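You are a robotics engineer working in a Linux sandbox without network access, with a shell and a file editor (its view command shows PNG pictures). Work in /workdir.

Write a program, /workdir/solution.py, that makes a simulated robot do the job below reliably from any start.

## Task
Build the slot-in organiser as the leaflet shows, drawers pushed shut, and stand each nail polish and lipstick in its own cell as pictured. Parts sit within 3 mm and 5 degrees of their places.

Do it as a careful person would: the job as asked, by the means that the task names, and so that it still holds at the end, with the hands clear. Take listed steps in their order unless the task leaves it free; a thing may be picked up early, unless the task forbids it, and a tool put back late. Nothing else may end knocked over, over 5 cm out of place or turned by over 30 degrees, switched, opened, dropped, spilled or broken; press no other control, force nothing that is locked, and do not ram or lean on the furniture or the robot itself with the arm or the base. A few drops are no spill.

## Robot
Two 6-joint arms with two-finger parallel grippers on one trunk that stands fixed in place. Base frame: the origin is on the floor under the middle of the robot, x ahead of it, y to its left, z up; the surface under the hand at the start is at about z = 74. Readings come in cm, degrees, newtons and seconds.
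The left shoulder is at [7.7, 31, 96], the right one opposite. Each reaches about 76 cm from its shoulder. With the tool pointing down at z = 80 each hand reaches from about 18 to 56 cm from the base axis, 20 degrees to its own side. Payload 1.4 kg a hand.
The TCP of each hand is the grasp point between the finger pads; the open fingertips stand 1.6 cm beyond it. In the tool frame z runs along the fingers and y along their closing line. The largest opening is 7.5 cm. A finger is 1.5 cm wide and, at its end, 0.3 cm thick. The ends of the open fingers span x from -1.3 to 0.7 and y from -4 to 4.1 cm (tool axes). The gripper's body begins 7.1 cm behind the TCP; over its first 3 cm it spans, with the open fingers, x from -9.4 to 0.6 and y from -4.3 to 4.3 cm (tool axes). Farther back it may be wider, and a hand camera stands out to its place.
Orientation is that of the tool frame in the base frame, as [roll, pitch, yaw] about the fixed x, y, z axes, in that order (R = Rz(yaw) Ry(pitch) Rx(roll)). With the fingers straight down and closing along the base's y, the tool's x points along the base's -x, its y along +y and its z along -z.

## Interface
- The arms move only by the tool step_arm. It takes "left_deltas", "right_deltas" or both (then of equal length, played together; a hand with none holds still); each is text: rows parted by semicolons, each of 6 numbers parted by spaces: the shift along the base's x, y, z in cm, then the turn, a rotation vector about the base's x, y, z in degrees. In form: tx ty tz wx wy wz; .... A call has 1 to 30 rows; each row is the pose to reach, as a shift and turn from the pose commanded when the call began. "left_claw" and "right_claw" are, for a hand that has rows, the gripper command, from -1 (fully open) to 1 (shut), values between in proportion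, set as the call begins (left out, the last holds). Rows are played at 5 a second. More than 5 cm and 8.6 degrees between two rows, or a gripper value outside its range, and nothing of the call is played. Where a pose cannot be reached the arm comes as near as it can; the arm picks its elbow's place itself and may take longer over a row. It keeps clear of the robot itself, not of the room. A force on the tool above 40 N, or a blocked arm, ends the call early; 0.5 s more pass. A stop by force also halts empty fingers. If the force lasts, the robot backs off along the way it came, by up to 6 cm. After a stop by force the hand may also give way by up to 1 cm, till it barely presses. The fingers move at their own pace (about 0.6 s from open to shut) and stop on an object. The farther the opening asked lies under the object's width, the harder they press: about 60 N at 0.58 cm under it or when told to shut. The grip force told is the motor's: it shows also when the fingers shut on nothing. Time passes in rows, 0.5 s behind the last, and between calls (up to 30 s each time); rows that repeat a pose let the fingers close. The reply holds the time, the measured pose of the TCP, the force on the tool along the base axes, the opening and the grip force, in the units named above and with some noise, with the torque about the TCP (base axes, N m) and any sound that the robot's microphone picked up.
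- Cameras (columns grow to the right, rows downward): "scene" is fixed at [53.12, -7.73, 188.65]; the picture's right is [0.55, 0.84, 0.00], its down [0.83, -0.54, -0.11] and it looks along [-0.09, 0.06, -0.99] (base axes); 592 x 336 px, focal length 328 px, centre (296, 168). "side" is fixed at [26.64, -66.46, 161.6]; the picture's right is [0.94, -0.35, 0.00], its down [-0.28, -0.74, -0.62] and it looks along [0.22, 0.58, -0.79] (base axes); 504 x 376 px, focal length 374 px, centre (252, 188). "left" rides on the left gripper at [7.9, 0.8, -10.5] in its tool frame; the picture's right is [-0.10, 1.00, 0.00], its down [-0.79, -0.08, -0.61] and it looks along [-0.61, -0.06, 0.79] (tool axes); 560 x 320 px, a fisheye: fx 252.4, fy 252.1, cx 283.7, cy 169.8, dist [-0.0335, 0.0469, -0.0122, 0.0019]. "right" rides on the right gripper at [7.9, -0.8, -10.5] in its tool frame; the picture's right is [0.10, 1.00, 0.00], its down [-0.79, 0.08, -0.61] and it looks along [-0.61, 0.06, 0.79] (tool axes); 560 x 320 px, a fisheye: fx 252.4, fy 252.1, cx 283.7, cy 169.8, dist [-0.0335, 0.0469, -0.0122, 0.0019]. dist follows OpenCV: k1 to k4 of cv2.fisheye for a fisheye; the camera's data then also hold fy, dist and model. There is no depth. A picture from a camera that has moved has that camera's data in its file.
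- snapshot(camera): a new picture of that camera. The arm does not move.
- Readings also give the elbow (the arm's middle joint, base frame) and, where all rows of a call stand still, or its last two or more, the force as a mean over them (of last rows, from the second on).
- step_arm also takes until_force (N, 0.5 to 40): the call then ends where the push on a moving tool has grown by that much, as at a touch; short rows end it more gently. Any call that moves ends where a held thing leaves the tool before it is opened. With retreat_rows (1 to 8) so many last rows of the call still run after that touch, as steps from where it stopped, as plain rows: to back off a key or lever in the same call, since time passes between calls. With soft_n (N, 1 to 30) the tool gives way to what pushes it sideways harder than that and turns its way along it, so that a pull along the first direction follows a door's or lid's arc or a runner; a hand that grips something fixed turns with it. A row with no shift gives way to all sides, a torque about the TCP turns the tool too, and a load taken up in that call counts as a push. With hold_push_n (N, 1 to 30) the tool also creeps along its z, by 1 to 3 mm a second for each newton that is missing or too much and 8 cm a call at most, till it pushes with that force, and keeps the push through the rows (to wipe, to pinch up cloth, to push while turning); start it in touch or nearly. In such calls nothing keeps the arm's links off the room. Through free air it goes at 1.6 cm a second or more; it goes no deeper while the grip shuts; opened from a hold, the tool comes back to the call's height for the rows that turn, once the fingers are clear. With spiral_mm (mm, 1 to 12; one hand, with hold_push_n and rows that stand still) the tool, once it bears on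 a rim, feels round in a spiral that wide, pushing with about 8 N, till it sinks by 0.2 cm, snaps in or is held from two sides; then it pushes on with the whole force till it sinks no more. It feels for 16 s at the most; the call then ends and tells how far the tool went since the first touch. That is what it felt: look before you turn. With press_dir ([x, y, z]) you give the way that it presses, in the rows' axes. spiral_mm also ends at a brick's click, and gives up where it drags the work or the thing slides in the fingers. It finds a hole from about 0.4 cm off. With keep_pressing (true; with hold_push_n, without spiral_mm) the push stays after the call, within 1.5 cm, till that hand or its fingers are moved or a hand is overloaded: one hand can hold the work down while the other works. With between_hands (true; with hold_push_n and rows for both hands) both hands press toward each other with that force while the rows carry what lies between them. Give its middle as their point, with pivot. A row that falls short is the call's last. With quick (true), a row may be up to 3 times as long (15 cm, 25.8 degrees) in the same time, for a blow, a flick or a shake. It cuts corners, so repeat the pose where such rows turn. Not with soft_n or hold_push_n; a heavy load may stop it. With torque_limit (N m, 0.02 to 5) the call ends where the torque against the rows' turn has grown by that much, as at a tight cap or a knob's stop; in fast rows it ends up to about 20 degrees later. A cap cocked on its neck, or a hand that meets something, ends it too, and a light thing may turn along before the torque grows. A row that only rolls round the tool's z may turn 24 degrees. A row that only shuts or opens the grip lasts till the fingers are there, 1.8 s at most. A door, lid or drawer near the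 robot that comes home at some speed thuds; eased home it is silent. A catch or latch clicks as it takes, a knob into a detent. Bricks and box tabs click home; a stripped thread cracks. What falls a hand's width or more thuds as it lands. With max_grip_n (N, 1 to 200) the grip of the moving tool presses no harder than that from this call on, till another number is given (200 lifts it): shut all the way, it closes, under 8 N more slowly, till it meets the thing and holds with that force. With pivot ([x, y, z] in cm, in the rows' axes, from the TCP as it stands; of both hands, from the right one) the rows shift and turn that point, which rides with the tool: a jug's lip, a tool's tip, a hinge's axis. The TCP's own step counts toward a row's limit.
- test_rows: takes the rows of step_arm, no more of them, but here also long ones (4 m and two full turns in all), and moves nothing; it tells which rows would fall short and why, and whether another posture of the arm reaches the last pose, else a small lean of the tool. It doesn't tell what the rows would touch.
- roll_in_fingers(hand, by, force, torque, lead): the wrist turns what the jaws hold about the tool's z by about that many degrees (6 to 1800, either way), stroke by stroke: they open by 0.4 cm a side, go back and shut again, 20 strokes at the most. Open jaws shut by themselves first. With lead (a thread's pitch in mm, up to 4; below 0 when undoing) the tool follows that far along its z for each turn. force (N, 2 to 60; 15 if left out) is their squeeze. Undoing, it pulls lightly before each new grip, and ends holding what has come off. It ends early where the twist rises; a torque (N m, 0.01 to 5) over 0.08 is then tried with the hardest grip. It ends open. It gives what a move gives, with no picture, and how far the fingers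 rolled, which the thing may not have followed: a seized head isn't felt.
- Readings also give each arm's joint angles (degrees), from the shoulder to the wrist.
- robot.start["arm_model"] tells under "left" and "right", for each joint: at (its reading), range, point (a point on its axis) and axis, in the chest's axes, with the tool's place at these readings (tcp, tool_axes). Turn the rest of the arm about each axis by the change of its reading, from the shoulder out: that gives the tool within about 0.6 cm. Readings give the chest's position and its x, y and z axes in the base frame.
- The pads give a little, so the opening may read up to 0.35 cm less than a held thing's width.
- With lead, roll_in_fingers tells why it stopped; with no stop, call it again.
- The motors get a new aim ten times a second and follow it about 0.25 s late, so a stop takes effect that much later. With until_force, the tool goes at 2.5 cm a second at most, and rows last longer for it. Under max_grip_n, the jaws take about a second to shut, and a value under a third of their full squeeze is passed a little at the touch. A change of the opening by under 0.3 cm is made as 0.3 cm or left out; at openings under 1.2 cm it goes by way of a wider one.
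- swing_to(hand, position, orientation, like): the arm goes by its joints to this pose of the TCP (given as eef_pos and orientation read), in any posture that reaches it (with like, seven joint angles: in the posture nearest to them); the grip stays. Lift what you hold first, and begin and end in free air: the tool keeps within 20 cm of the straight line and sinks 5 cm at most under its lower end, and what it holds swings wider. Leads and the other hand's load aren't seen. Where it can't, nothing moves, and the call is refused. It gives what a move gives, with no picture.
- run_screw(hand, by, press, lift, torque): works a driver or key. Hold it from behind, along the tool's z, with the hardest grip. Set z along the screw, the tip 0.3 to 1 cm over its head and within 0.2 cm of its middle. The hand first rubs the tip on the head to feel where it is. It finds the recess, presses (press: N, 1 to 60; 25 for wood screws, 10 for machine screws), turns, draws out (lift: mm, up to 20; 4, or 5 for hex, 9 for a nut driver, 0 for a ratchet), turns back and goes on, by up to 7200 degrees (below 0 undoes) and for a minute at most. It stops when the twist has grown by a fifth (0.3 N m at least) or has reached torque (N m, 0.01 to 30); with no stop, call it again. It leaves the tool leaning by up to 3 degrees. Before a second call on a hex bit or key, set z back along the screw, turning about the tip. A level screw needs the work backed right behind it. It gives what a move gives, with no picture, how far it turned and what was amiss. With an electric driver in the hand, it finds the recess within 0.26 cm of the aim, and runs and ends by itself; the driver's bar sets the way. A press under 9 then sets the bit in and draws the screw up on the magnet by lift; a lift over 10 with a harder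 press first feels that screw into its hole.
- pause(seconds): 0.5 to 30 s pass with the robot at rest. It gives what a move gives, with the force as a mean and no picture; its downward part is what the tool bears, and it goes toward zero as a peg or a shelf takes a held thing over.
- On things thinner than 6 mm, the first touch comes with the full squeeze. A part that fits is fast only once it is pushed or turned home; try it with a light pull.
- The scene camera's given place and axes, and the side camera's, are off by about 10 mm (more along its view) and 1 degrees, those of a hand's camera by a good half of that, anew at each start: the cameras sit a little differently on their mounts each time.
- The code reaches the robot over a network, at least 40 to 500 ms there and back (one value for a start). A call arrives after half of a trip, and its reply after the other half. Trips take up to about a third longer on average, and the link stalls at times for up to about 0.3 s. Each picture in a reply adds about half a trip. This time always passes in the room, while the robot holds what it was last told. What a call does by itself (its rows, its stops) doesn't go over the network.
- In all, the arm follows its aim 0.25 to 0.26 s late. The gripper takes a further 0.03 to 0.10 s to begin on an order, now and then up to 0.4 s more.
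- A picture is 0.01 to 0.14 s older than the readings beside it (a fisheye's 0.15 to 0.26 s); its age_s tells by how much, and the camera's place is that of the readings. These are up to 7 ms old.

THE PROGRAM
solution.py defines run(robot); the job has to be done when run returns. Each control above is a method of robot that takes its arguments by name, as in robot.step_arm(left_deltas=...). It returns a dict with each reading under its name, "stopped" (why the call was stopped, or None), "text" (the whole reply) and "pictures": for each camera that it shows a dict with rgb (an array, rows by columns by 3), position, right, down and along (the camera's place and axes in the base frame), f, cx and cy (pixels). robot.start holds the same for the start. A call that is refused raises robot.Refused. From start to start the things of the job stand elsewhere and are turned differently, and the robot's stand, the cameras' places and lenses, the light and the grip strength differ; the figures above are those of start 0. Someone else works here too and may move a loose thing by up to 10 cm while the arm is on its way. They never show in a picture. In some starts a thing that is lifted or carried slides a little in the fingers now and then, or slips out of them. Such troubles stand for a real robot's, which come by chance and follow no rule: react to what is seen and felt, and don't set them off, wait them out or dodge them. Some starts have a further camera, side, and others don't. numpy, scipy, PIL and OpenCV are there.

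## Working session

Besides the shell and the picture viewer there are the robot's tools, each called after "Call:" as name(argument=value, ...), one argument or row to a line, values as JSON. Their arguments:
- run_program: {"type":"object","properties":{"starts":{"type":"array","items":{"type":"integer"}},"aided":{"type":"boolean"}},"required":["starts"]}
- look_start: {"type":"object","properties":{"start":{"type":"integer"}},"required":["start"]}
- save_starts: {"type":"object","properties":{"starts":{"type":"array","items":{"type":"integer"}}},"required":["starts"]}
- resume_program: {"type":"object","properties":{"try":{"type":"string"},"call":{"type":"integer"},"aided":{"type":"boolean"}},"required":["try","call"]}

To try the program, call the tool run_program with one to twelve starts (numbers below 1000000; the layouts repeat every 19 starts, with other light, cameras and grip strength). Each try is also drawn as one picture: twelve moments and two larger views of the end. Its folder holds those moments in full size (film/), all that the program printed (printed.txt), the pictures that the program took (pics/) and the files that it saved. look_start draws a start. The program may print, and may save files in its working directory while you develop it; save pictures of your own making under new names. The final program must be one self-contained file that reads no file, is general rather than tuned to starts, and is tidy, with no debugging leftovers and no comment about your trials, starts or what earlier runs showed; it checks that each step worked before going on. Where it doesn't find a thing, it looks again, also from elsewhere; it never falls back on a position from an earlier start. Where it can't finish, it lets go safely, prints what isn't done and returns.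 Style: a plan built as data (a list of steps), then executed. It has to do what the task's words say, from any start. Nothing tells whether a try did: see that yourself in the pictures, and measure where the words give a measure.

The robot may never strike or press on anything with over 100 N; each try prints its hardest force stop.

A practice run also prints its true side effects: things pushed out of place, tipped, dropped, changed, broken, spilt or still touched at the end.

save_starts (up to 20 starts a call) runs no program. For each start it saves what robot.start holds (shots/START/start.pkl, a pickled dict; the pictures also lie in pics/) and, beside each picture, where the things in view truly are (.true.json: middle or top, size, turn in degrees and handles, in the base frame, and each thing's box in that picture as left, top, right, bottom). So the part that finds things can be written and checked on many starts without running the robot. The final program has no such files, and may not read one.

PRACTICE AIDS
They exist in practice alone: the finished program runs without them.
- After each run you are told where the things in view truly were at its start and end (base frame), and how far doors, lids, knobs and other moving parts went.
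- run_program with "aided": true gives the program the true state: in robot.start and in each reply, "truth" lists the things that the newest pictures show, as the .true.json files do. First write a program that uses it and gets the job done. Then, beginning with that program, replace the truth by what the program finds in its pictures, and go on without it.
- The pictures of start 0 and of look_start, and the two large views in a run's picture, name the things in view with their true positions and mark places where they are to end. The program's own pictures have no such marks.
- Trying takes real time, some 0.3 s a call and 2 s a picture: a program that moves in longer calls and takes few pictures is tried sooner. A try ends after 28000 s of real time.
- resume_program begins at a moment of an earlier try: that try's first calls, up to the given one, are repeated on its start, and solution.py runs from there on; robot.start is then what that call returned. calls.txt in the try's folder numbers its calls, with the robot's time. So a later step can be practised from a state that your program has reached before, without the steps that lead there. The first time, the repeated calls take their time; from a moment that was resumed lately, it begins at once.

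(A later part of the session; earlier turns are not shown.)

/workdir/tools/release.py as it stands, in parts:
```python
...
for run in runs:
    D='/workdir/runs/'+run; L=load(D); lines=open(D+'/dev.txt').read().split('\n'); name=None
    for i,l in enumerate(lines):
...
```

View /workdir/v/m.png

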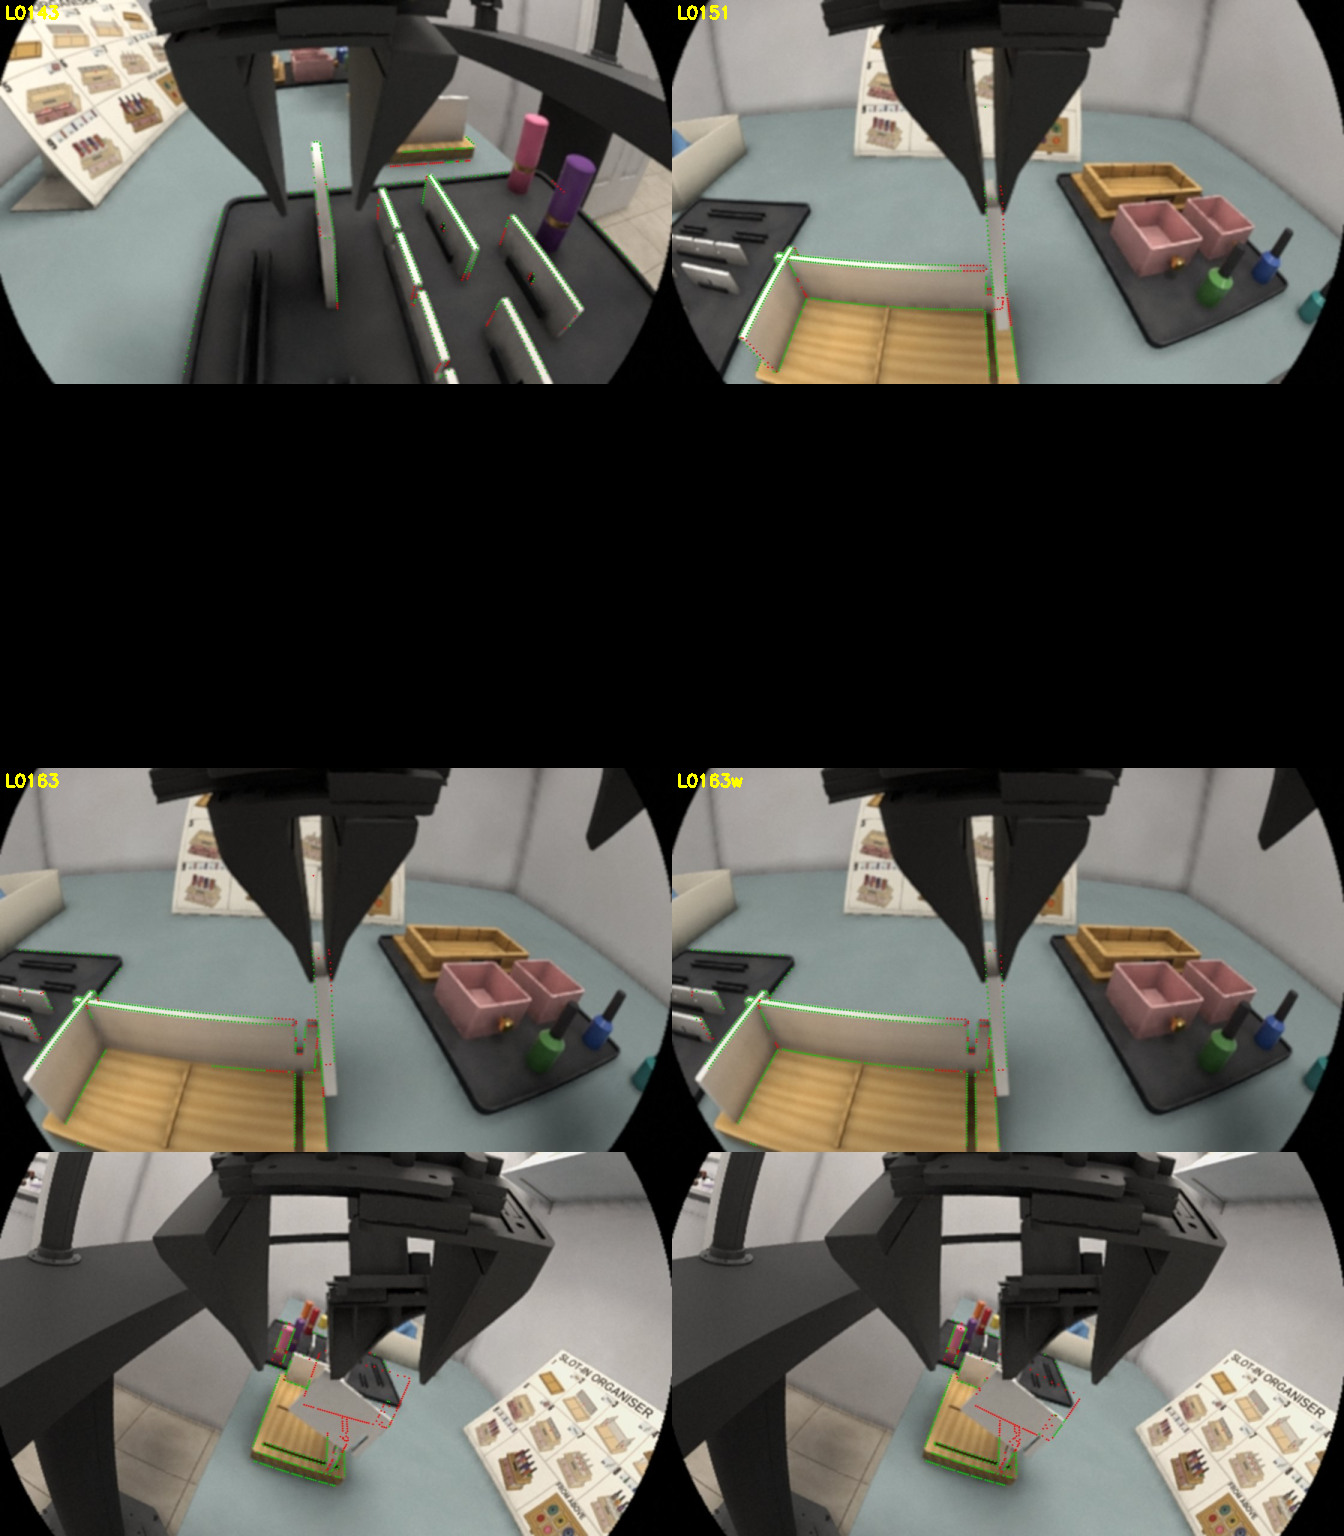

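```bash
cd /workdir; sed -n 118,256p src/40_fit.py
```

```text
        if material == "rose":
            falls = np.maximum(falls, outer)
        if self.body.shaded:
            falls = np.where((self.kind == BRIGHT) & (material == "wood"), falls, outer)
        gate = (0.1 + 0.9 * own) * (0.05 + 0.95 * ramp(falls, 0.0, 0.3)) * picture.inside(line)
        crest = self.strength / (ndimage.maximum_filter1d(self.strength, round(3 / self.FINE) + 1, axis=1) + 1e-6)
        self.score = gate * crest**4 * self.strength**2 / (self.strength**2 + (8 if self.body.shaded else 20))

    def nearest(self, width):
        """For each piece the best edge near it: its distance in pixels and its score."""
        s = self.strength
        peak = (s[:, 1:-1] >= s[:, :-2]) & (s[:, 1:-1] > s[:, 2:])
        nearness = 1 / (1 + (self.places[1:-1] / (width + self.slop)) ** 2)
        k = np.argmax(peak * self.score[:, 1:-1] * nearness, axis=1) + 1
        rows = np.arange(len(k))
        a, b, c = s[rows, k - 1], s[rows, k], s[rows, k + 1]
        between = np.clip(0.5 * (a - c) / np.minimum(a - 2 * b + c, -1e-6), -1, 1)
        return self.places[k] + between * self.FINE - self.bloom[rows, k], self.score[rows, k] * peak[rows, k - 1]

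    def telling(self):
        """The weights of the pieces, but for those of a white part that glare on both sides hides."""
        picture = self.view.what
        darkest = np.minimum(*(picture.colours(self.pixels + far * self.normal).min(-1) for far in (-2, 2)))
        return self.weight * ((darkest < 0.92 * picture.glare) | (self.body.what.material != "white"))

    def jacobian(self, slots):
        """How far each piece moves along its normal for steps of the free nodes."""
        J = np.zeros((len(self.p), 6 * len(slots)))
        world, pull = apply(self.body.T, self.p), self.slope @ self.view.T[:3, :3].T
        for node, sign in ((self.body.node, 1), (self.view.node, -1)):
            if node in slots:
                local, along = apply(inv(node.T), world), pull @ node.T[:3, :3]
                J[:, slots[node]] += sign * np.c_[along, np.cross(local, along) * RAD]
        return J


class Fit:
    """Finds the poses of free nodes from the edges of bodies in views and from ties between nodes."""

    def __init__(self):
        self.slots, self.ties, self.sights, self.edges = {}, [], [], []
        self.random = np.random.default_rng(0)

    def tie(self, node, to, at, spread, pivot=None):
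        """Frees a node: it lies near `at` on the node `to` (None for the room). The spread is six deviations or
        a covariance, in the node's axes moved by `pivot`."""
        self.slots.setdefault(node, slice(6 * len(self.slots), 6 * len(self.slots) + 6))
        root = np.diag(spread) if np.ndim(spread) == 1 else np.linalg.cholesky(spread)
        self.ties.append((node, to, at, np.linalg.inv(root), np.eye(4) if pivot is None else pivot))

    def see(self, view, bodies, screens=()):
        hiding = [b for b in list(bodies) + list(screens) if hasattr(b.what, "hides")]
        self.sights += [(view, body, hiding) for body in bodies]

    def _prior(self):
        A, r = np.zeros((6 * len(self.ties), 6 * len(self.slots))), np.zeros(6 * len(self.ties))
        for index, (node, to, at, stiffness, pivot) in enumerate(self.ties):
            rows, home = slice(6 * index, 6 * index + 6), (at if to is None else to.T @ at) @ pivot
            r[rows] = -stiffness @ offset(home, node.T @ pivot)
            A[rows, self.slots[node]] = stiffness @ adjoint(inv(pivot))
            if to in self.slots:
                A[rows, self.slots[to]] -= stiffness @ adjoint(inv(home) @ to.T)
        return A.T @ A, A.T @ r

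    def _move(self, x):
        for node, slot in self.slots.items():
            node.T = node.T @ step(x[slot])

    def _look(self, radius):
        self.edges = [e for e in (Edges(*sight) for sight in self.sights) if len(e.p)]
        for e in self.edges:
            e.search(radius)
        return bool(self.edges)

    def sweep(self, radius=24, tries=1200):
        """Tries many poses within the ties and moves to the one that lays most pieces on edges."""
        if not self._look(radius):
            return self
        H, g = self._prior()
        J = np.vstack([e.jacobian(self.slots) for e in self.edges])
        score = np.vstack([e.score * e.weight[:, None] for e in self.edges])
        some = np.linspace(0, len(J) - 1, min(len(J), 220)).astype(int)
        J, score = J[some], score[some] * 100 / len(some)
        root, home = np.linalg.cholesky(np.linalg.inv(H)), np.linalg.solve(H, g)
        reach, axes = np.linalg.svd(J @ root, full_matrices=False)[1:]
        root = root @ axes[reach > 0.3 * math.sqrt(len(J))].T
        if not root.shape[1]:
            return self
        moves, rest = J @ root / Edges.FINE, J @ home / Edges.FINE + (score.shape[1] - 1) / 2
        rows = np.arange(len(J))
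        crowd = self.random.normal(size=(2 * tries, root.shape[1]))
        crowd[0] = np.linalg.lstsq(J @ root, -J @ home, rcond=None)[0]
        shape = np.linalg.cholesky(np.linalg.inv(moves.T @ moves * Edges.FINE**2 / len(J) + np.eye(root.shape[1]) * 4))
        for blur in (4.0, 3.0, 2.2, 1.6, 1.2, 0.9, 0.7):
            bell = np.exp(-0.5 * (np.arange(-24, 25) * Edges.FINE / blur) ** 2)
            wide = ndimage.grey_dilation(np.log(score + 1e-3), structure=np.log(bell + 1e-9)[None], mode="nearest")
            wide = np.exp(wide)
            wide[:, [0, -1]] = 0
            at = np.clip(np.rint(crowd @ moves.T + rest).astype(int), 0, wide.shape[1] - 1)
            merit = wide[rows, at].sum(1) - 0.4 * (crowd**2).sum(1)
            best = crowd[np.argsort(-merit)[:tries // 30]]
            jitter = self.random.normal(size=(tries, root.shape[1])) @ shape.T
            crowd = np.vstack([best, np.repeat(best, 30, 0) + jitter * blur * self.random.uniform(0.1, 0.7, (tries, 1))])
        self._move(home + root @ best[0])
        return self

    def refine(self, widths=(2.0, 1.2, 0.8, 0.6)):
        """Draws the pieces onto the edges next to them."""
        for width in widths:
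            H, g = self._prior()
            self.covariance = np.linalg.inv(H)
            if not self._look(max(3, round(2.5 * width))):
                break
            J = np.vstack([e.jacobian(self.slots) for e in self.edges])
            d, score = np.hstack([e.nearest(width) for e in self.edges])
            weight, x = score * np.concatenate([e.weight for e in self.edges]), np.zeros(len(g))
            reach = width + np.concatenate([np.full(len(e.p), e.slop) for e in self.edges])
            for _ in range(6):
                w = weight / (1 + ((d - J @ x) / reach) ** 2) ** 2
                self.covariance = np.linalg.inv(H + J.T @ (J * w[:, None]))
                x = self.covariance @ (g + J.T @ (w * d))
            self._move(x)
        return self

    def support(self, body=None, view=None):
        """The share of a body's visible pieces that lie on an edge, and their number."""
        hits = count = 0.0
        for e in self.edges:
            if body in (None, e.body) and view in (None, e.view):
                (d, score), weight = e.nearest(0.8), e.telling()
                hits += (weight * ramp(score, 0.1, 0.4) * ramp(np.abs(d) - e.slop, 1.4, 0.7)).sum()
                count += weight.sum()
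        return hits / max(count, 1e-6), count

    def doubt(self, node):
        """The covariance that is left in a node's pose, in its own axes."""
        return self.covariance[self.slots[node], self.slots[node]]
```

```bash
cd /workdir; sed -n 75,174p src/83_rescue.py; grep -o "grip\[[^]]*\]" -H runs/04[4-9]*/dev.txt runs/05*/dev.txt | tr -d '[]' | sed 's/:grip/ /' | awk '{a=$6<0?-$6:$6; if(a>6) print}' | sed 's/runs\///;s/\/dev.txt//' | head -40
```

```text
            costs += 4 * (1 + tips[:, 2, 2]) + shyness(thing, inv(thing.T) @ tips)
            if np.isfinite(costs.min()):
                plans.append((holds[0].cost + costs.min() + 0.6 * len(way), arm, tips[costs.argmin()], way))
    if not plans:
        raise Failed(f"the {thing.name} lies out of reach")
    _, arm, T, way = min(plans, key=lambda plan: plan[0])
    swept = np.vstack([moved(T, hand_balls(0.0)), moved(thing.T, thing.balls)])
    clear(world, np.vstack([moved(pose(at), swept) for at in way]), but=[thing])
    at, sinking = inv(thing.T) @ T, min(1.0, top[2, 3] - TABLE - 0.5)
    approach(world, arm, shift(z=5) @ T)
    behold(world, [arm], thing)
    world.grip(arm, 0)
    hover(world, arm, thing, inv(thing.T) @ shift(z=1.5) @ thing.T @ at, at)
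    T = thing.T @ at
    world.move(arm, [T], 0.4, push=-4.5 * UP, spot=TIP * UP)
    thing.missed.append(at)
    world.lost.append(thing)
    for k in range(1, len(way)):
        world.move(arm, [pose(way[k] - sinking * k / len(way) * UP) @ T], 0.7, rest=0,
                   push=way[k] - way[k - 1] - 4.5 * UP, spot=TIP * UP)
    world.relax(arm)
    thing.put(None, pose((arm.T - T)[:3, 3]) @ thing.T, FALLEN)
    world.move(arm, [arm.within_reach(shift(z=4) @ arm.T)])
    locate(world, thing)
    world.lost.remove(thing)


def padded(opening):
    """Balls round a hand with half of the room that the robot keeps between its hands."""
    balls = hand_balls(opening)
    return np.c_[balls[:, :3], balls[:, 3] + np.where(balls[:, 3] > 1.5, 2.75, 1.0)]


def handovers(world, thing, giver, grip, width, final):
    """Ways for the other hand to take over a thing from a grip, the best first; final ones serve at the thing's place,
    or let it be stood on the table."""
    taker, standard, seat, holds = world.other(giver), GRASPS[thing.shape], seat_of(world, thing), []
    first = moved(grip, padded(width + 0.6))
    for ways in [standard] + RESCUES[thing.shape] * (not final):
        grips, second = ways.turns[:, None] @ ways.held, padded(ways.opening)
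        second = np.vstack([second, second - (0, 0, 4, 0)])
        gaps = np.array([[gaps_to_balls(moved(T, second), first).min() for T in row] for row in grips])
        take, give = np.full(gaps.shape + ways.slant_costs.shape[1:], np.inf), np.zeros(gaps.shape)
        take[..., take.shape[2] // 2] = np.where(gaps > -0.6, 3 * ramp(gaps, 1.5, -0.6) + shyness(thing, grips), np.inf)
        if final:
            give = crowding(world, giving(taker, ways, seat, courses(thing.shape)), seat @ grips, ways.width + 1.2, [thing])
            give = np.minimum(give, np.inf if thing.name in RAILS else 12)
        holds += few_cheapest(taker, ways, take, give, 3 + 2 * final)
    return ranked(holds)


def meeting(world, thing, giver, grip, hold):
    """The pose at which a hand offers a thing in some grip to the other, or None."""
    taker, places = hold.arm, MEETINGS @ inv(hold.take @ hold.ways.held[hold.index])
    costs = sum(strain(arm, poses @ shift(z=-back), margin=1.5) for back in (0, 7)
                for arm, poses in ((giver, places @ grip), (taker, MEETINGS)))
    over_base = ramp(np.linalg.norm(MEETINGS[:, :2, 3] - world["base"].centre[:2], axis=1), 16, 8)
    costs += 0.08 * MEETINGS[:, 2, 3] + 2 * over_base + np.random.default_rng(thing.losses).uniform(0, 0.5, len(costs))
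    for k in np.argsort(costs)[:min(600, np.isfinite(costs).sum())]:
        a = np.vstack([giver.balls(places[k] @ grip, OPEN / 2), moved(places[k], thing.balls)])
        b = np.vstack([taker.balls(MEETINGS[k] @ shift(z=-back), OPEN) for back in (0, 7)])
        links = min(gaps_to_balls(a[a[:, 3] > 4], b).min(), gaps_to_balls(b[b[:, 3] > 4], a).min())
        if links > 9.5 and world.gaps(np.vstack([a, b])).min() > CLEARANCE:
            return places[k] @ grip
    return None


def relay(world, thing, giver, grip, width, count):
    """The first of so many handovers that end in a final grasp: the new hold and the pose of the offer, or None."""
    for hold in handovers(world, thing, giver, grip, width, count == 1):
        offer, then = meeting(world, thing, giver, grip, hold), hold.ways.held[hold.index]
        if offer is not None and (count == 1 or relay(world, thing, hold.arm, then, hold.ways.width, count - 1)):
            return hold, offer
    return None


def shortest_relay(world, thing, giver, grip, width):
    return next(filter(None, (relay(world, thing, giver, grip, width, count) for count in (1, 2, 3))), None)


def hand_over(world, thing):
    """Passes a held thing to the other hand; where that leads nowhere, lays it down."""
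    giver, width = thing.on, thing.ways.width
    plan = shortest_relay(world, thing, giver, inv(thing.at), width)
    if not plan:
        return park(world, thing)
    hold, offer = plan
    travel(world, giver, offer)
    thing.spread = PINCHED
    behold(world, [giver], thing)
    thing.spread = ALOFT
    world.grip(hold.arm, OPEN)
    try:
        seize(world, thing, hold)
    except Lost:
        thing.missed.append(hold.take @ hold.ways.held[hold.index])
        raise
    giver.holds = None
    world.grip(giver, width + 1.2)
    world.move(giver, [giver.T @ shift(z=-7)], 0.8)
044_start83 -1.01 0.07 -0.11 0.6 7.8 0.0
044_start88 1.01 -0.07 -0.27 -0.5 -6.8 -0.0
045_start81 1.23 0.02 -0.48 0.3 -7.1 0.0
045_start81 1.12 0.04 -0.06 0.5 -6.8 -0.0
045_start81 -1.09 0.03 0.46 0.2 7.4 -0.0
046_start90 0.36 -0.04 0.83 -0.6 -6.8 0.0
053_start127 -0.91 0.05 -1.76 0.2 7.8 0.6
053_start131 -0.46 -0.00 -0.85 0.1 9.9 -0.1
053_start131 -0.57 -0.01 -0.98 -0.2 7.5 -0.2
053_start132 0.97 -0.07 -0.26 -0.5 -6.4 0.0
053_start132 -1.04 0.09 0.36 0.6 7.3 0.0
053_start132 0.98 -0.05 -0.21 -0.2 -6.6 0.0
053_start132 -0.94 0.02 0.21 0.0 6.8 0.0
053_start133 0.95 -0.05 -0.28 -0.4 -6.2 0.0
053_start133 1.03 -0.05 -0.29 -0.2 -6.8 -0.0
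053_start133 -0.96 0.03 0.43 0.1 6.4 -0.0
053_start135 0.34 -0.03 -0.83 -0.4 -7.0 0.1
053_start135 0.16 -0.15 -0.45 0.1 -6.8 0.0
```

```bash
cd /workdir && wc -l src/* && ls | head -80 && cat src/60_world*
```

```text
   138 src/10_geom.py
    62 src/20_cam.py
   215 src/30_shapes.py
    57 src/35_gripper.py
   256 src/40_fit.py
   218 src/50_arm.py
   411 src/60_world.py
   380 src/65_find.py
   178 src/70_grasp.py
   150 src/72_motion.py
   213 src/75_survey.py
   131 src/80_strokes.py
   316 src/82_handling.py
   174 src/83_rescue.py
   349 src/85_steps.py
    83 src/88_recover.py
    53 src/90_plan.py
  3384 total
exp
pics
runs
shots
solution.py
src
st
start0
tools
v


# ----------------------------------------------------------------------------------------------
# What is known of the room, and the robot's moves and looks in it
# ----------------------------------------------------------------------------------------------

TABLE, TABLE_LENGTH, LONGEST_ROW = 74.0, 160.0, (4.8, 8.3)

# How far a thing may lie from where it is taken to be: deviations along and about its axes.
ROUGH = np.array([1.2, 1.2, 0.05, 0.2, 0.2, 4.0])
FALLEN = np.array([1.0, 1.0, 1.0, 9.0, 9.0, 6.0])
ALOFT = np.array([0.7, 0.7, 0.7, 3.0, 3.0, 3.0])
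STANDING = np.array([0.3, 0.3, 0.05, 0.2, 0.2, 2.0])
IN_HAND = np.array([0.4, 0.05, 0.4, 1.2, 4.0, 1.0])
PINCHED = np.array([0.4, 0.15, 0.3, 4.0, 5.0, 1.5])
RAILED = np.array([0.3, 0.15, 0.03, 3.5, 0.2, 0.5])
LEANING = np.array([0.5, 0.15, 0.03, 7.0, 0.2, 0.5])
RUNNING = np.array([0.1, 0.8, 0.03, 0.2, 0.1, 1.0])
LET_GO = np.array([0.15, 0.15, 0.25, 1.5, 1.5, 1.0])
ON_FLOOR = np.array([0.3, 0.05, 0.02, 0.5, 1.0, 1.0])
SEATED = np.array([0.03, 0.03, 0.03, 0.3, 0.1, 0.1])
DENSITY = {"wood": 0.65, "white": 1.15, "rose": 1.0}


class Failed(Exception):
    """A step that did not work out."""


class Blocked(Failed):
    """A move that the robot did not finish."""


class Cramped(Blocked):
    """A move that ended at the limit of an arm's reach or at the robot's own body."""


class Thing:
    """A part: loose in the room, or riding at a pose on a hand or on another part. One that is upset may lie in any way."""

    def __init__(self, name, shape):
        self.name, self.shape = name, shape
        self.on, self.at, self.spread = None, None, np.zeros(6)
        self.pivot, self.ways, self.upset = np.eye(4), GRASPS.get(shape), False
        self.attempts, self.losses, self.missed, self.unchecked = 0, 0, [], None
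        low, high = shape.hull
        self.middle = (low + high) / 2
        self.weight = DENSITY.get(shape.material, 0.8) * np.prod(np.diff(shape.boxes, axis=1), -1).sum() / 100
        self.balls = np.vstack([self._filled(b) for b in ([shape.hull] if isinstance(shape, Solid) else shape.boxes)])

    @staticmethod
    def _filled(b):
        radius = min(0.75, (b[1] - b[0]).min() / 2)
        marks = [np.linspace(low + radius, high - radius, math.ceil((high - low - 2 * radius) / 1.6 - 1e-6) + 1)
                 for low, high in b.T]
        return np.array([(*point, radius) for point in itertools.product(*marks)])

    @property
    def T(self):
        return self.at if self.on is None else self.on.T @ self.at

    @property
    def centre(self):
        return apply(self.T, self.middle)

    @property
    def held(self):
        return isinstance(self.on, Arm)

    def rides_on(self, other):
        return self.on is other or isinstance(self.on, Thing) and self.on.rides_on(other)

    def put(self, on, at, spread, pivot=None, ways=None):
        """Sets where the thing is. Its spread counts about a pivot: the spot at which a hand holds it in one of some
        ways, else its origin, or level axes in its middle if it is upset."""
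        self.on, self.at, self.spread, self.ways = on, np.array(at), np.array(spread, float), ways or GRASPS.get(self.shape)
        self.upset &= on is None
        self.pivot = pivot if self.held else pose(self.middle, at[:3, :3].T) if self.upset else np.eye(4)

    def unsettle(self, spread):
        """Widens the spread of a loose thing, which may have been moved a little."""
        if self.on is None:
            self.spread = np.maximum(self.spread, ALOFT / 2.5 if self.upset else spread)


def gaps_to_boxes(balls, T, boxes):
    """The distance from each ball to the boxes of something that stands at T."""
    points = apply(inv(T), balls[:, :3])[:, None]
    beyond = np.maximum(boxes[:, 0] - points, points - boxes[:, 1])
    distance = np.linalg.norm(np.maximum(beyond, 0), axis=-1) + np.minimum(beyond.max(-1), 0)
    return distance.min(1) - balls[:, 3]


def gaps_to_balls(a, b):
    return (cdist(a[:, :3], b[:, :3]) - b[:, 3]).min(1) - a[:, 3]


class World:
    def __init__(self, robot):
        self.robot = robot
        self.left, self.right = self.arms = [Arm(name, robot.start) for name in ("left", "right")]
        self.things = {name: Thing(name, shape) for name, shape in SHAPES.items()}
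        self.fixtures, self.lost, self.top, self.tints, self.scene_shift = [], [], None, {}, np.zeros(3)
        self.site, self.shunned, self.rack_home, self.rack_near, self.kept_free = None, [], None, None, np.zeros((0, 4))

    def __getitem__(self, name):
        return self.things[name]

    def other(self, arm):
        return self.left if arm is self.right else self.right

    def known(self):
        return [thing for thing in self.things.values() if thing.at is not None]

    def trays(self):
        return [thing for thing in self.known() if thing.shape in (TRAY, RACK)]

    def small(self):
        """The bottles and drawers that stand about."""
        return [thing for thing in self.known() if thing.on is None and thing.name in POLISHES + LIPSTICKS + DRAWERS]

    def carried(self):
        return [arm.holds for arm in self.arms if arm.holds]

    def near(self, point, count=6, reach=22.0):
        """The things that stand next to a point."""
        things = [thing for thing in self.known() if not thing.held]
        far = {thing: gaps_to_boxes(np.r_[point, 0][None], thing.T, thing.shape.hull[None])[0] for thing in things}
        return [thing for thing in sorted(things, key=far.get)[:count] if far[thing] < reach]

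    def shaded(self, thing):
        """Whether a thing is the base or a panel under the deck."""
        deck = self["deck"]
        below = thing.shape in (BASE, BACK, SIDE) and deck.at is not None and deck.centre[2] > thing.centre[2] + 2
        return below and np.linalg.norm(deck.centre - thing.centre) < 14

    def floor(self, point):
        """The height of what a thing stands on at a point."""
        on_tray = any((np.abs(apply(inv(tray.T), point)[:2]) < tray.shape.hull[1, :2]).all() for tray in self.trays())
        return TABLE + TRAY_FLOOR * on_tray

    def on_table(self, points):
        """How far points lie inside the table's edge."""
        return -(points[..., :2] @ self.top[:, :2].T + self.top[:, 2]).max(-1)

    def play(self, arm, readings, push=(0, 0, 0), spot=(0, 0, 0), rest=0, claw=None, nudges=()):
        """Takes a hand through readings, one for each row, while its push changes to the one given; nudges add
        to the push row by row."""
        shares = np.r_[np.minimum(1, np.arange(1, len(readings) + 1) / min(len(readings), 5)), np.ones(rest)][:, None]
        pushes, spots = arm.push + shares * (push - arm.push), arm.spot + shares * (spot - arm.spot)
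        pushes[:len(nudges)] += np.reshape(nudges, (-1, 3))
        rows = [arm.sent]
        for T in map(arm.command, list(readings) + [readings[-1]] * rest, pushes, spots):
            count = 1 + int(max(np.array(apart(rows[-1], T)) / LONGEST_ROW))
            rows += [blend(rows[-1], T, (k + 1) / count) for k in range(count)]
        arm.push, arm.spot, arm.aim = np.array(push, float), np.array(spot, float), readings[-1]
        for first in range(1, len(rows), 30):
            self._send(arm, rows[first:first + 30], claw)

    def _send(self, arm, rows, claw):
        deltas = [np.r_[T[:3, 3] - arm.sent[:3, 3], rotvec(T[:3, :3] @ arm.sent[:3, :3].T)] for T in rows]
        arguments = {arm.name + "_deltas": ";".join(" ".join(f"{v:.4f}" for v in row) for row in deltas)}
        if claw is not None:
            arguments[arm.name + "_claw"] = claw
        self._order(arm, rows[-1], self.robot.step_arm, arguments)

    def _order(self, arm, last, control, arguments):
        try:
            reply = control(**arguments)
        except self.robot.Refused as refusal:
            arm.aim = arm.read.copy()
            raise Blocked(str(refusal)) from refusal
        for each in self.arms:
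            each.take(reply)
        arm.sent = last
        if reply["stopped"] or "as far as the arm can" in reply["text"]:
            arm.aim, arm.push, arm.trim, arm.adrift = arm.read.copy(), np.zeros(3), np.zeros(3), True
            arm.sent = arm.read.copy() if reply["stopped"] else arm.command(arm.read, arm.push, arm.spot)
            raise Blocked(reply["stopped"]) if reply["stopped"] else Cramped(f"the {arm.name} arm could not go on")

    def move(self, arm, poses, pace=1.0, turning=4.0, rest=2, **pushing):
        """Moves a hand through true poses, on straight lines."""
        self.play(arm, paced(arm.aim, [arm.reading(T) for T in poses], pace, turning), rest=rest, **pushing)

    def glide(self, arm, poses, pace=1.0, turning=4.0, learning=0.5):
        """Moves a hand through free air, and learns by how much it misses its aim."""
        self.move(arm, poses, pace, turning, rest=3)
        miss = arm.aim[:3, 3] - arm.read[:3, 3]
        if np.linalg.norm(miss) > 1.4:
            self.back_off(arm)
            raise Failed(f"something is in the way of the {arm.name} hand")
        arm.trim = np.clip(arm.trim + learning * miss, -0.7, 0.7)

    def back_off(self, arm):
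        """Raises a hand into free air, aslant if it has to, and there names its pose outright, as the shifts may have
        drifted from it."""
        try:
            self.move(arm, [arm.within_reach(shift(z=2) @ arm.T)], 0.6)
        except Cramped:
            poses = np.array([shift(*way) @ arm.T for way in itertools.product((-2, 0, 2), (-2, 0, 2), [1.5])])
            room = self.room(poses, hand_balls(round(arm.opening, 1)))
            self.move(arm, [poses[np.argmax(arm.slack(poses) + 10 * np.minimum(room, 0.5))]], 0.6)
        angles = Rotation.from_matrix(arm.sent[:3, :3]).as_euler("xyz", degrees=True)
        arm.adrift = False
        self._order(arm, arm.sent, self.robot.swing_to, {"hand": arm.name, "position": arm.sent[:3, 3].tolist(),
                                                         "orientation": angles.tolist(), "like": arm.angles})

    def relax(self, arm, kept=0.0):
        """Lets a hand stay where it has got to, with only a share of its push."""
        self.play(arm, [blend(arm.aim, arm.read, share) for share in (0.5, 1)], kept * arm.push, arm.spot, rest=1)

    def grip(self, arm, opening):
        """Sets the fingers to an opening; at 0 they shut on what is between them."""
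        if not opening or abs(opening - arm.opening) > 0.3:
            claw = float(np.clip(1 - 2 * opening / 7.55, -1, 1))
            self.play(arm, [arm.aim], arm.push, arm.spot, rest=1 if opening > arm.opening else 3, claw=claw)

    def picture(self, camera, balance=False):
        picture = Picture(self.robot.snapshot(camera=camera)["pictures"][camera])
        if balance:
            self.tints.setdefault(camera, []).extend(table_tint(picture))
        if self.tints.get(camera):
            picture.balance(np.median(self.tints[camera], 0))
        return picture

    def calibrate(self, arm, pictures):
        """Finds where a hand's camera sits, from the outline of its fingers at given openings."""
        node, tool, fit = Node(arm.given_mount), Node(np.eye(4)), Fit()
        fit.tie(node, None, arm.given_mount, [0.55, 0.55, 0.55, 0.45, 0.45, 0.45])
        for picture, opening in pictures:
            fit.see(Body(picture, node), [Body(Fingers(opening), tool)])
        fit.sweep(40).sweep(10).refine()
        arm.mount = node.T
        return fit.support()[0] > 0.8

    def gaps(self, balls, but=()):
        """For each ball the distance (up to 5) to the table, the walls, the trunk and what no hand holds."""
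        least = np.min([balls[:, 2] - balls[:, 3] - TABLE, trunk_gaps(balls, balls[:, 3]) + 0.5]
                       + [arm.wall_gaps(balls, balls[:, 3]) for arm in self.arms], 0)
        return self.gaps_to_things(balls, but, least)

    def gaps_to_things(self, balls, but=(), least=5.0):
        least = np.minimum(least, np.full(len(balls), 5.0))
        for thing in self.known() + self.fixtures:
            if thing not in but and not thing.held:
                T = thing.T
                close = gaps_to_boxes(balls, T, thing.shape.hull[None]) < least
                least[close] = np.minimum(least[close], gaps_to_boxes(balls[close], T, thing.shape.boxes))
        return least

    def implausible(self, thing, T):
        """How far a thing at a pose would sink into others, float over them or lie beyond the table's edge."""
        gap = self.gaps(moved(T, thing.balls), [thing] + self.fixtures).min()
        return ramp(-gap, 0.3, 1.5) + ramp(gap, 0.8, 4.0) + ramp(self.on_table(apply(T, thing.middle)), 0, -3)

    def room(self, poses, balls, but=()):
        """The least gap that balls riding on each of many poses leave to what stands about."""
        points = np.swapaxes(poses[:, :3, :3] @ balls[:, :3].T, 1, 2) + poses[:, None, :3, 3]
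        every = np.c_[points.reshape(-1, 3), np.tile(balls[:, 3], len(poses))]
        return self.gaps(every, but).reshape(len(poses), len(balls)).min(1)

    def look(self, arms, things):
        """Takes a picture with each of these hands and fits the hands and these things to them."""
        return sighting(self, {arm: self.hand_picture(arm) for arm in arms}, things)

    def hand_picture(self, arm, balance=False):
        picture = self.picture(arm.name, balance)
        arm.read = picture.T @ inv(arm.given_mount)
        return picture


class Sight:
    """Pictures of the hands' cameras taken at one moment, and what they tell about hands and things. With `wider`
    over 1, the hands and what they hold are sought farther from where they are taken to be."""

    def __init__(self, world, pictures, things, wider=1.0):
        self.world, self.wider = world, wider
        self.things = [thing for thing in things if thing.at is not None]
        self.nodes = {each: Node(each.T) for each in world.arms + world.known()}
        self.views = {arm: Body(picture, self.nodes[arm], arm.mount) for arm, picture in pictures.items()}
        self.bodies = {thing: Body(thing.shape, self.nodes[thing], shaded=world.shaded(thing)) for thing in world.known()}
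        near = [thing for thing in world.known() if thing not in self.things
                and any(np.linalg.norm(thing.centre - other.centre) < 22 for other in self.things)]
        self.screens = [self.bodies[thing] for thing in near]
        self.screens += [Body(Gripper(arm.opening), self.nodes[arm]) for arm in world.arms]
        self.last, self.alone, self.shown, self.strays = None, {}, {}, []

    def _see(self, fit, arms, things, bodies=None):
        rest = [self.bodies[thing] for thing in self.things if thing not in things]
        for arm in arms:
            fit.see(self.views[arm], bodies or [self.bodies[thing] for thing in things], rest + self.screens)
        return fit

    def _sweep(self, fit, mover, radius, tries):
        """Sweeps for a hand or a thing, and takes along what rides on it."""
        before = self.nodes[mover].T
        for reach in (radius, 20)[:1 + (radius > 45)]:
            fit.sweep(round(reach), tries)
        for thing in self.bodies:
            if thing.rides_on(mover):
                self.nodes[thing].T = self.nodes[mover].T @ inv(before) @ self.nodes[thing].T

    def _spread(self, thing):
        if thing in self.strays:
            return FALLEN if thing.upset else ROUGH * (1.2, 1.2, 1, 1, 1, 1.5)
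        widest = np.minimum(4 * thing.spread, IN_HAND * self.wider / 1.5)
        return np.maximum(thing.spread, widest) if thing.held and self.wider > 1 else thing.spread

    def _tie(self, fit, thing):
        fit.tie(self.nodes[thing], self.nodes.get(thing.on), thing.at, self._spread(thing), thing.pivot)

    def _sweep_hand(self, arm):
        standing = [thing for thing in self.things if not thing.held]
        loose = min([thing.spread[:2].max() for thing in standing if thing.on is None], default=0.0)
        spread = arm.spread(self.wider) + rotated(np.diag([loose, loose, 0, 0, 0, loose * 2]) ** 2, arm.read[:3, :3].T)
        size, fit = math.sqrt(np.diag(spread) @ [1, 1, 1, 0.1, 0.1, 0.1] / 3), Fit()
        fit.tie(self.nodes[arm], None, arm.T, spread)
        self._see(fit, [arm], standing)
        if arm.holds in self.things:
            held = Body(arm.holds.shape, self.nodes[arm], inv(self.nodes[arm].T) @ self.nodes[arm.holds].T)
            self._see(fit, [other for other in self.views if other is not arm], [arm.holds], [held])
        if size > 0.1:
            self._sweep(fit, arm, min(70, 8 + 30 * size), 1200 if self.wider == 1 else 3600)

    def _sweep_thing(self, thing, arms):
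        spread, fit = self._spread(thing), Fit()
        size = spread[:3].max() + 0.1 * spread[3:].max()
        if size > 0.35:
            self._tie(fit, thing)
            self._sweep(self._see(fit, arms, [thing]), thing, min(40, 6 + 20 * size), 600)

    def fit(self):
        """Sweeps for each hand, then for each uncertain thing, and refines all together. A loose thing that does not
        show among others that do is sought farther off."""
        for arm in sorted(self.views, key=lambda each: each.holds is not None):
            if arm.holds in self.things and len(self.views) > 1:
                self._sweep_thing(arm.holds, [arm])
            self._sweep_hand(arm)
        for thing in self.things:
            if thing.held or len(self.things) > 1:
                self._sweep_thing(thing, self.views)
        self.settle()
        if any(self.sure(thing, 30) for thing in self.things if not thing.held):
            self.strays = [thing for thing in self.things
                           if thing.on is None and self.shown[thing][0] < 0.5 and self.shown[thing][1] > 20]
        for thing in self.strays:
            self._sweep_thing(thing, self.views)
        return self.settle() if self.strays else self

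    def settle(self):
        self.last = fit = Fit()
        for arm in self.views:
            fit.tie(self.nodes[arm], None, arm.T, arm.spread(self.wider))
        for thing in self.things:
            self._tie(fit, thing)
        self._see(fit, self.views, self.things).refine()
        self.alone = {thing: fit.support(self.bodies[thing]) for thing in self.things}
        for thing in self.things:
            shares, pieces = np.array([self.alone[each] for each in self.things if each is thing or each.rides_on(thing)]).T
            self.shown[thing] = (shares @ pieces / max(pieces.sum(), 1e-6), pieces.sum())
        return self

    def borne_out(self):
        """How well the worst of the pictures, and what the hands hold, agree with the fit."""
        shares = [self.last.support(view=view) for view in self.views.values()]
        shares += [np.add(self.shown[thing], (0.25 * isinstance(thing.shape, Round), 0))
                   for thing in self.things if thing.held]
        return min([share for share, pieces in shares if pieces > 15], default=0.0)

    def merit(self):
        """By how many pieces the fit is borne out rather than not."""
        share, pieces = self.last.support()
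        return (share - 0.45) * pieces

    def sure(self, thing, pieces=15):
        """Whether a thing, with what it carries, showed where it was fitted. One that was lost often may show poorly."""
        least = (0.42 if isinstance(thing.shape, Round) else 0.58) * (1 - 0.08 * min(thing.losses, 3))
        least += 0.1 * (thing in self.strays)
        return (np.array([self.shown[thing], self.alone[thing]]) > [(least, pieces), (0.7, 40)]).all(1).any()

    def placed(self, arm):
        """Whether the pictures tell where a hand is: by what it sees, or by what it is seen to hold."""
        shares = [self.last.support(self.bodies[thing], self.views[arm]) for thing in self.things if not thing.held]
        shares += [self.last.support(self.bodies[arm.holds], view) for other, view in self.views.items()
                   if arm.holds in self.things and other is not arm and self.placed(other)]
        return self.last.support(view=self.views[arm])[0] > 0.45 and any(s > 0.62 and n > 15 for s, n in shares)

    def adopt(self):
        """Takes over the hands and the things that were well seen."""
        for arm in filter(self.placed, self.views):
            arm.learn(self.nodes[arm].T, self.last.doubt(self.nodes[arm]))
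        for thing in filter(self.sure, self.things):
            node = self.nodes[thing]
            thing.at = node.T if thing.on is None else inv(self.nodes[thing.on].T) @ node.T
            if thing.on is None:
                to_pivot = adjoint(inv(thing.pivot))
                left = np.sqrt(np.diag(to_pivot @ self.last.doubt(node) @ to_pivot.T))
                thing.spread = np.minimum(self._spread(thing), np.maximum(left, [0.1, 0.1, 0.03, 0.1, 0.1, 0.4]))
            elif thing.held and len(self.views) > 1:
                thing.spread = np.minimum(thing.spread, IN_HAND / 2.5)
        return self


def sighting(world, pictures, things):
    """The best fit to some pictures; one that agrees with nothing is left out."""
    sight = Sight(world, pictures, things).fit()
    for wider, search in ((1.0, Sight.settle), (2.5, Sight.fit)):
        if sight.borne_out() < 0.68:
            other = search(Sight(world, pictures, things, wider))
            sight = other if other.last.support()[0] > sight.last.support()[0] + 0.04 else sight
    good = {arm: picture for arm, picture in pictures.items() if arm.holds or sight.placed(arm)}
    return sighting(world, good, things) if 0 < len(good) < len(pictures) else sight
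```

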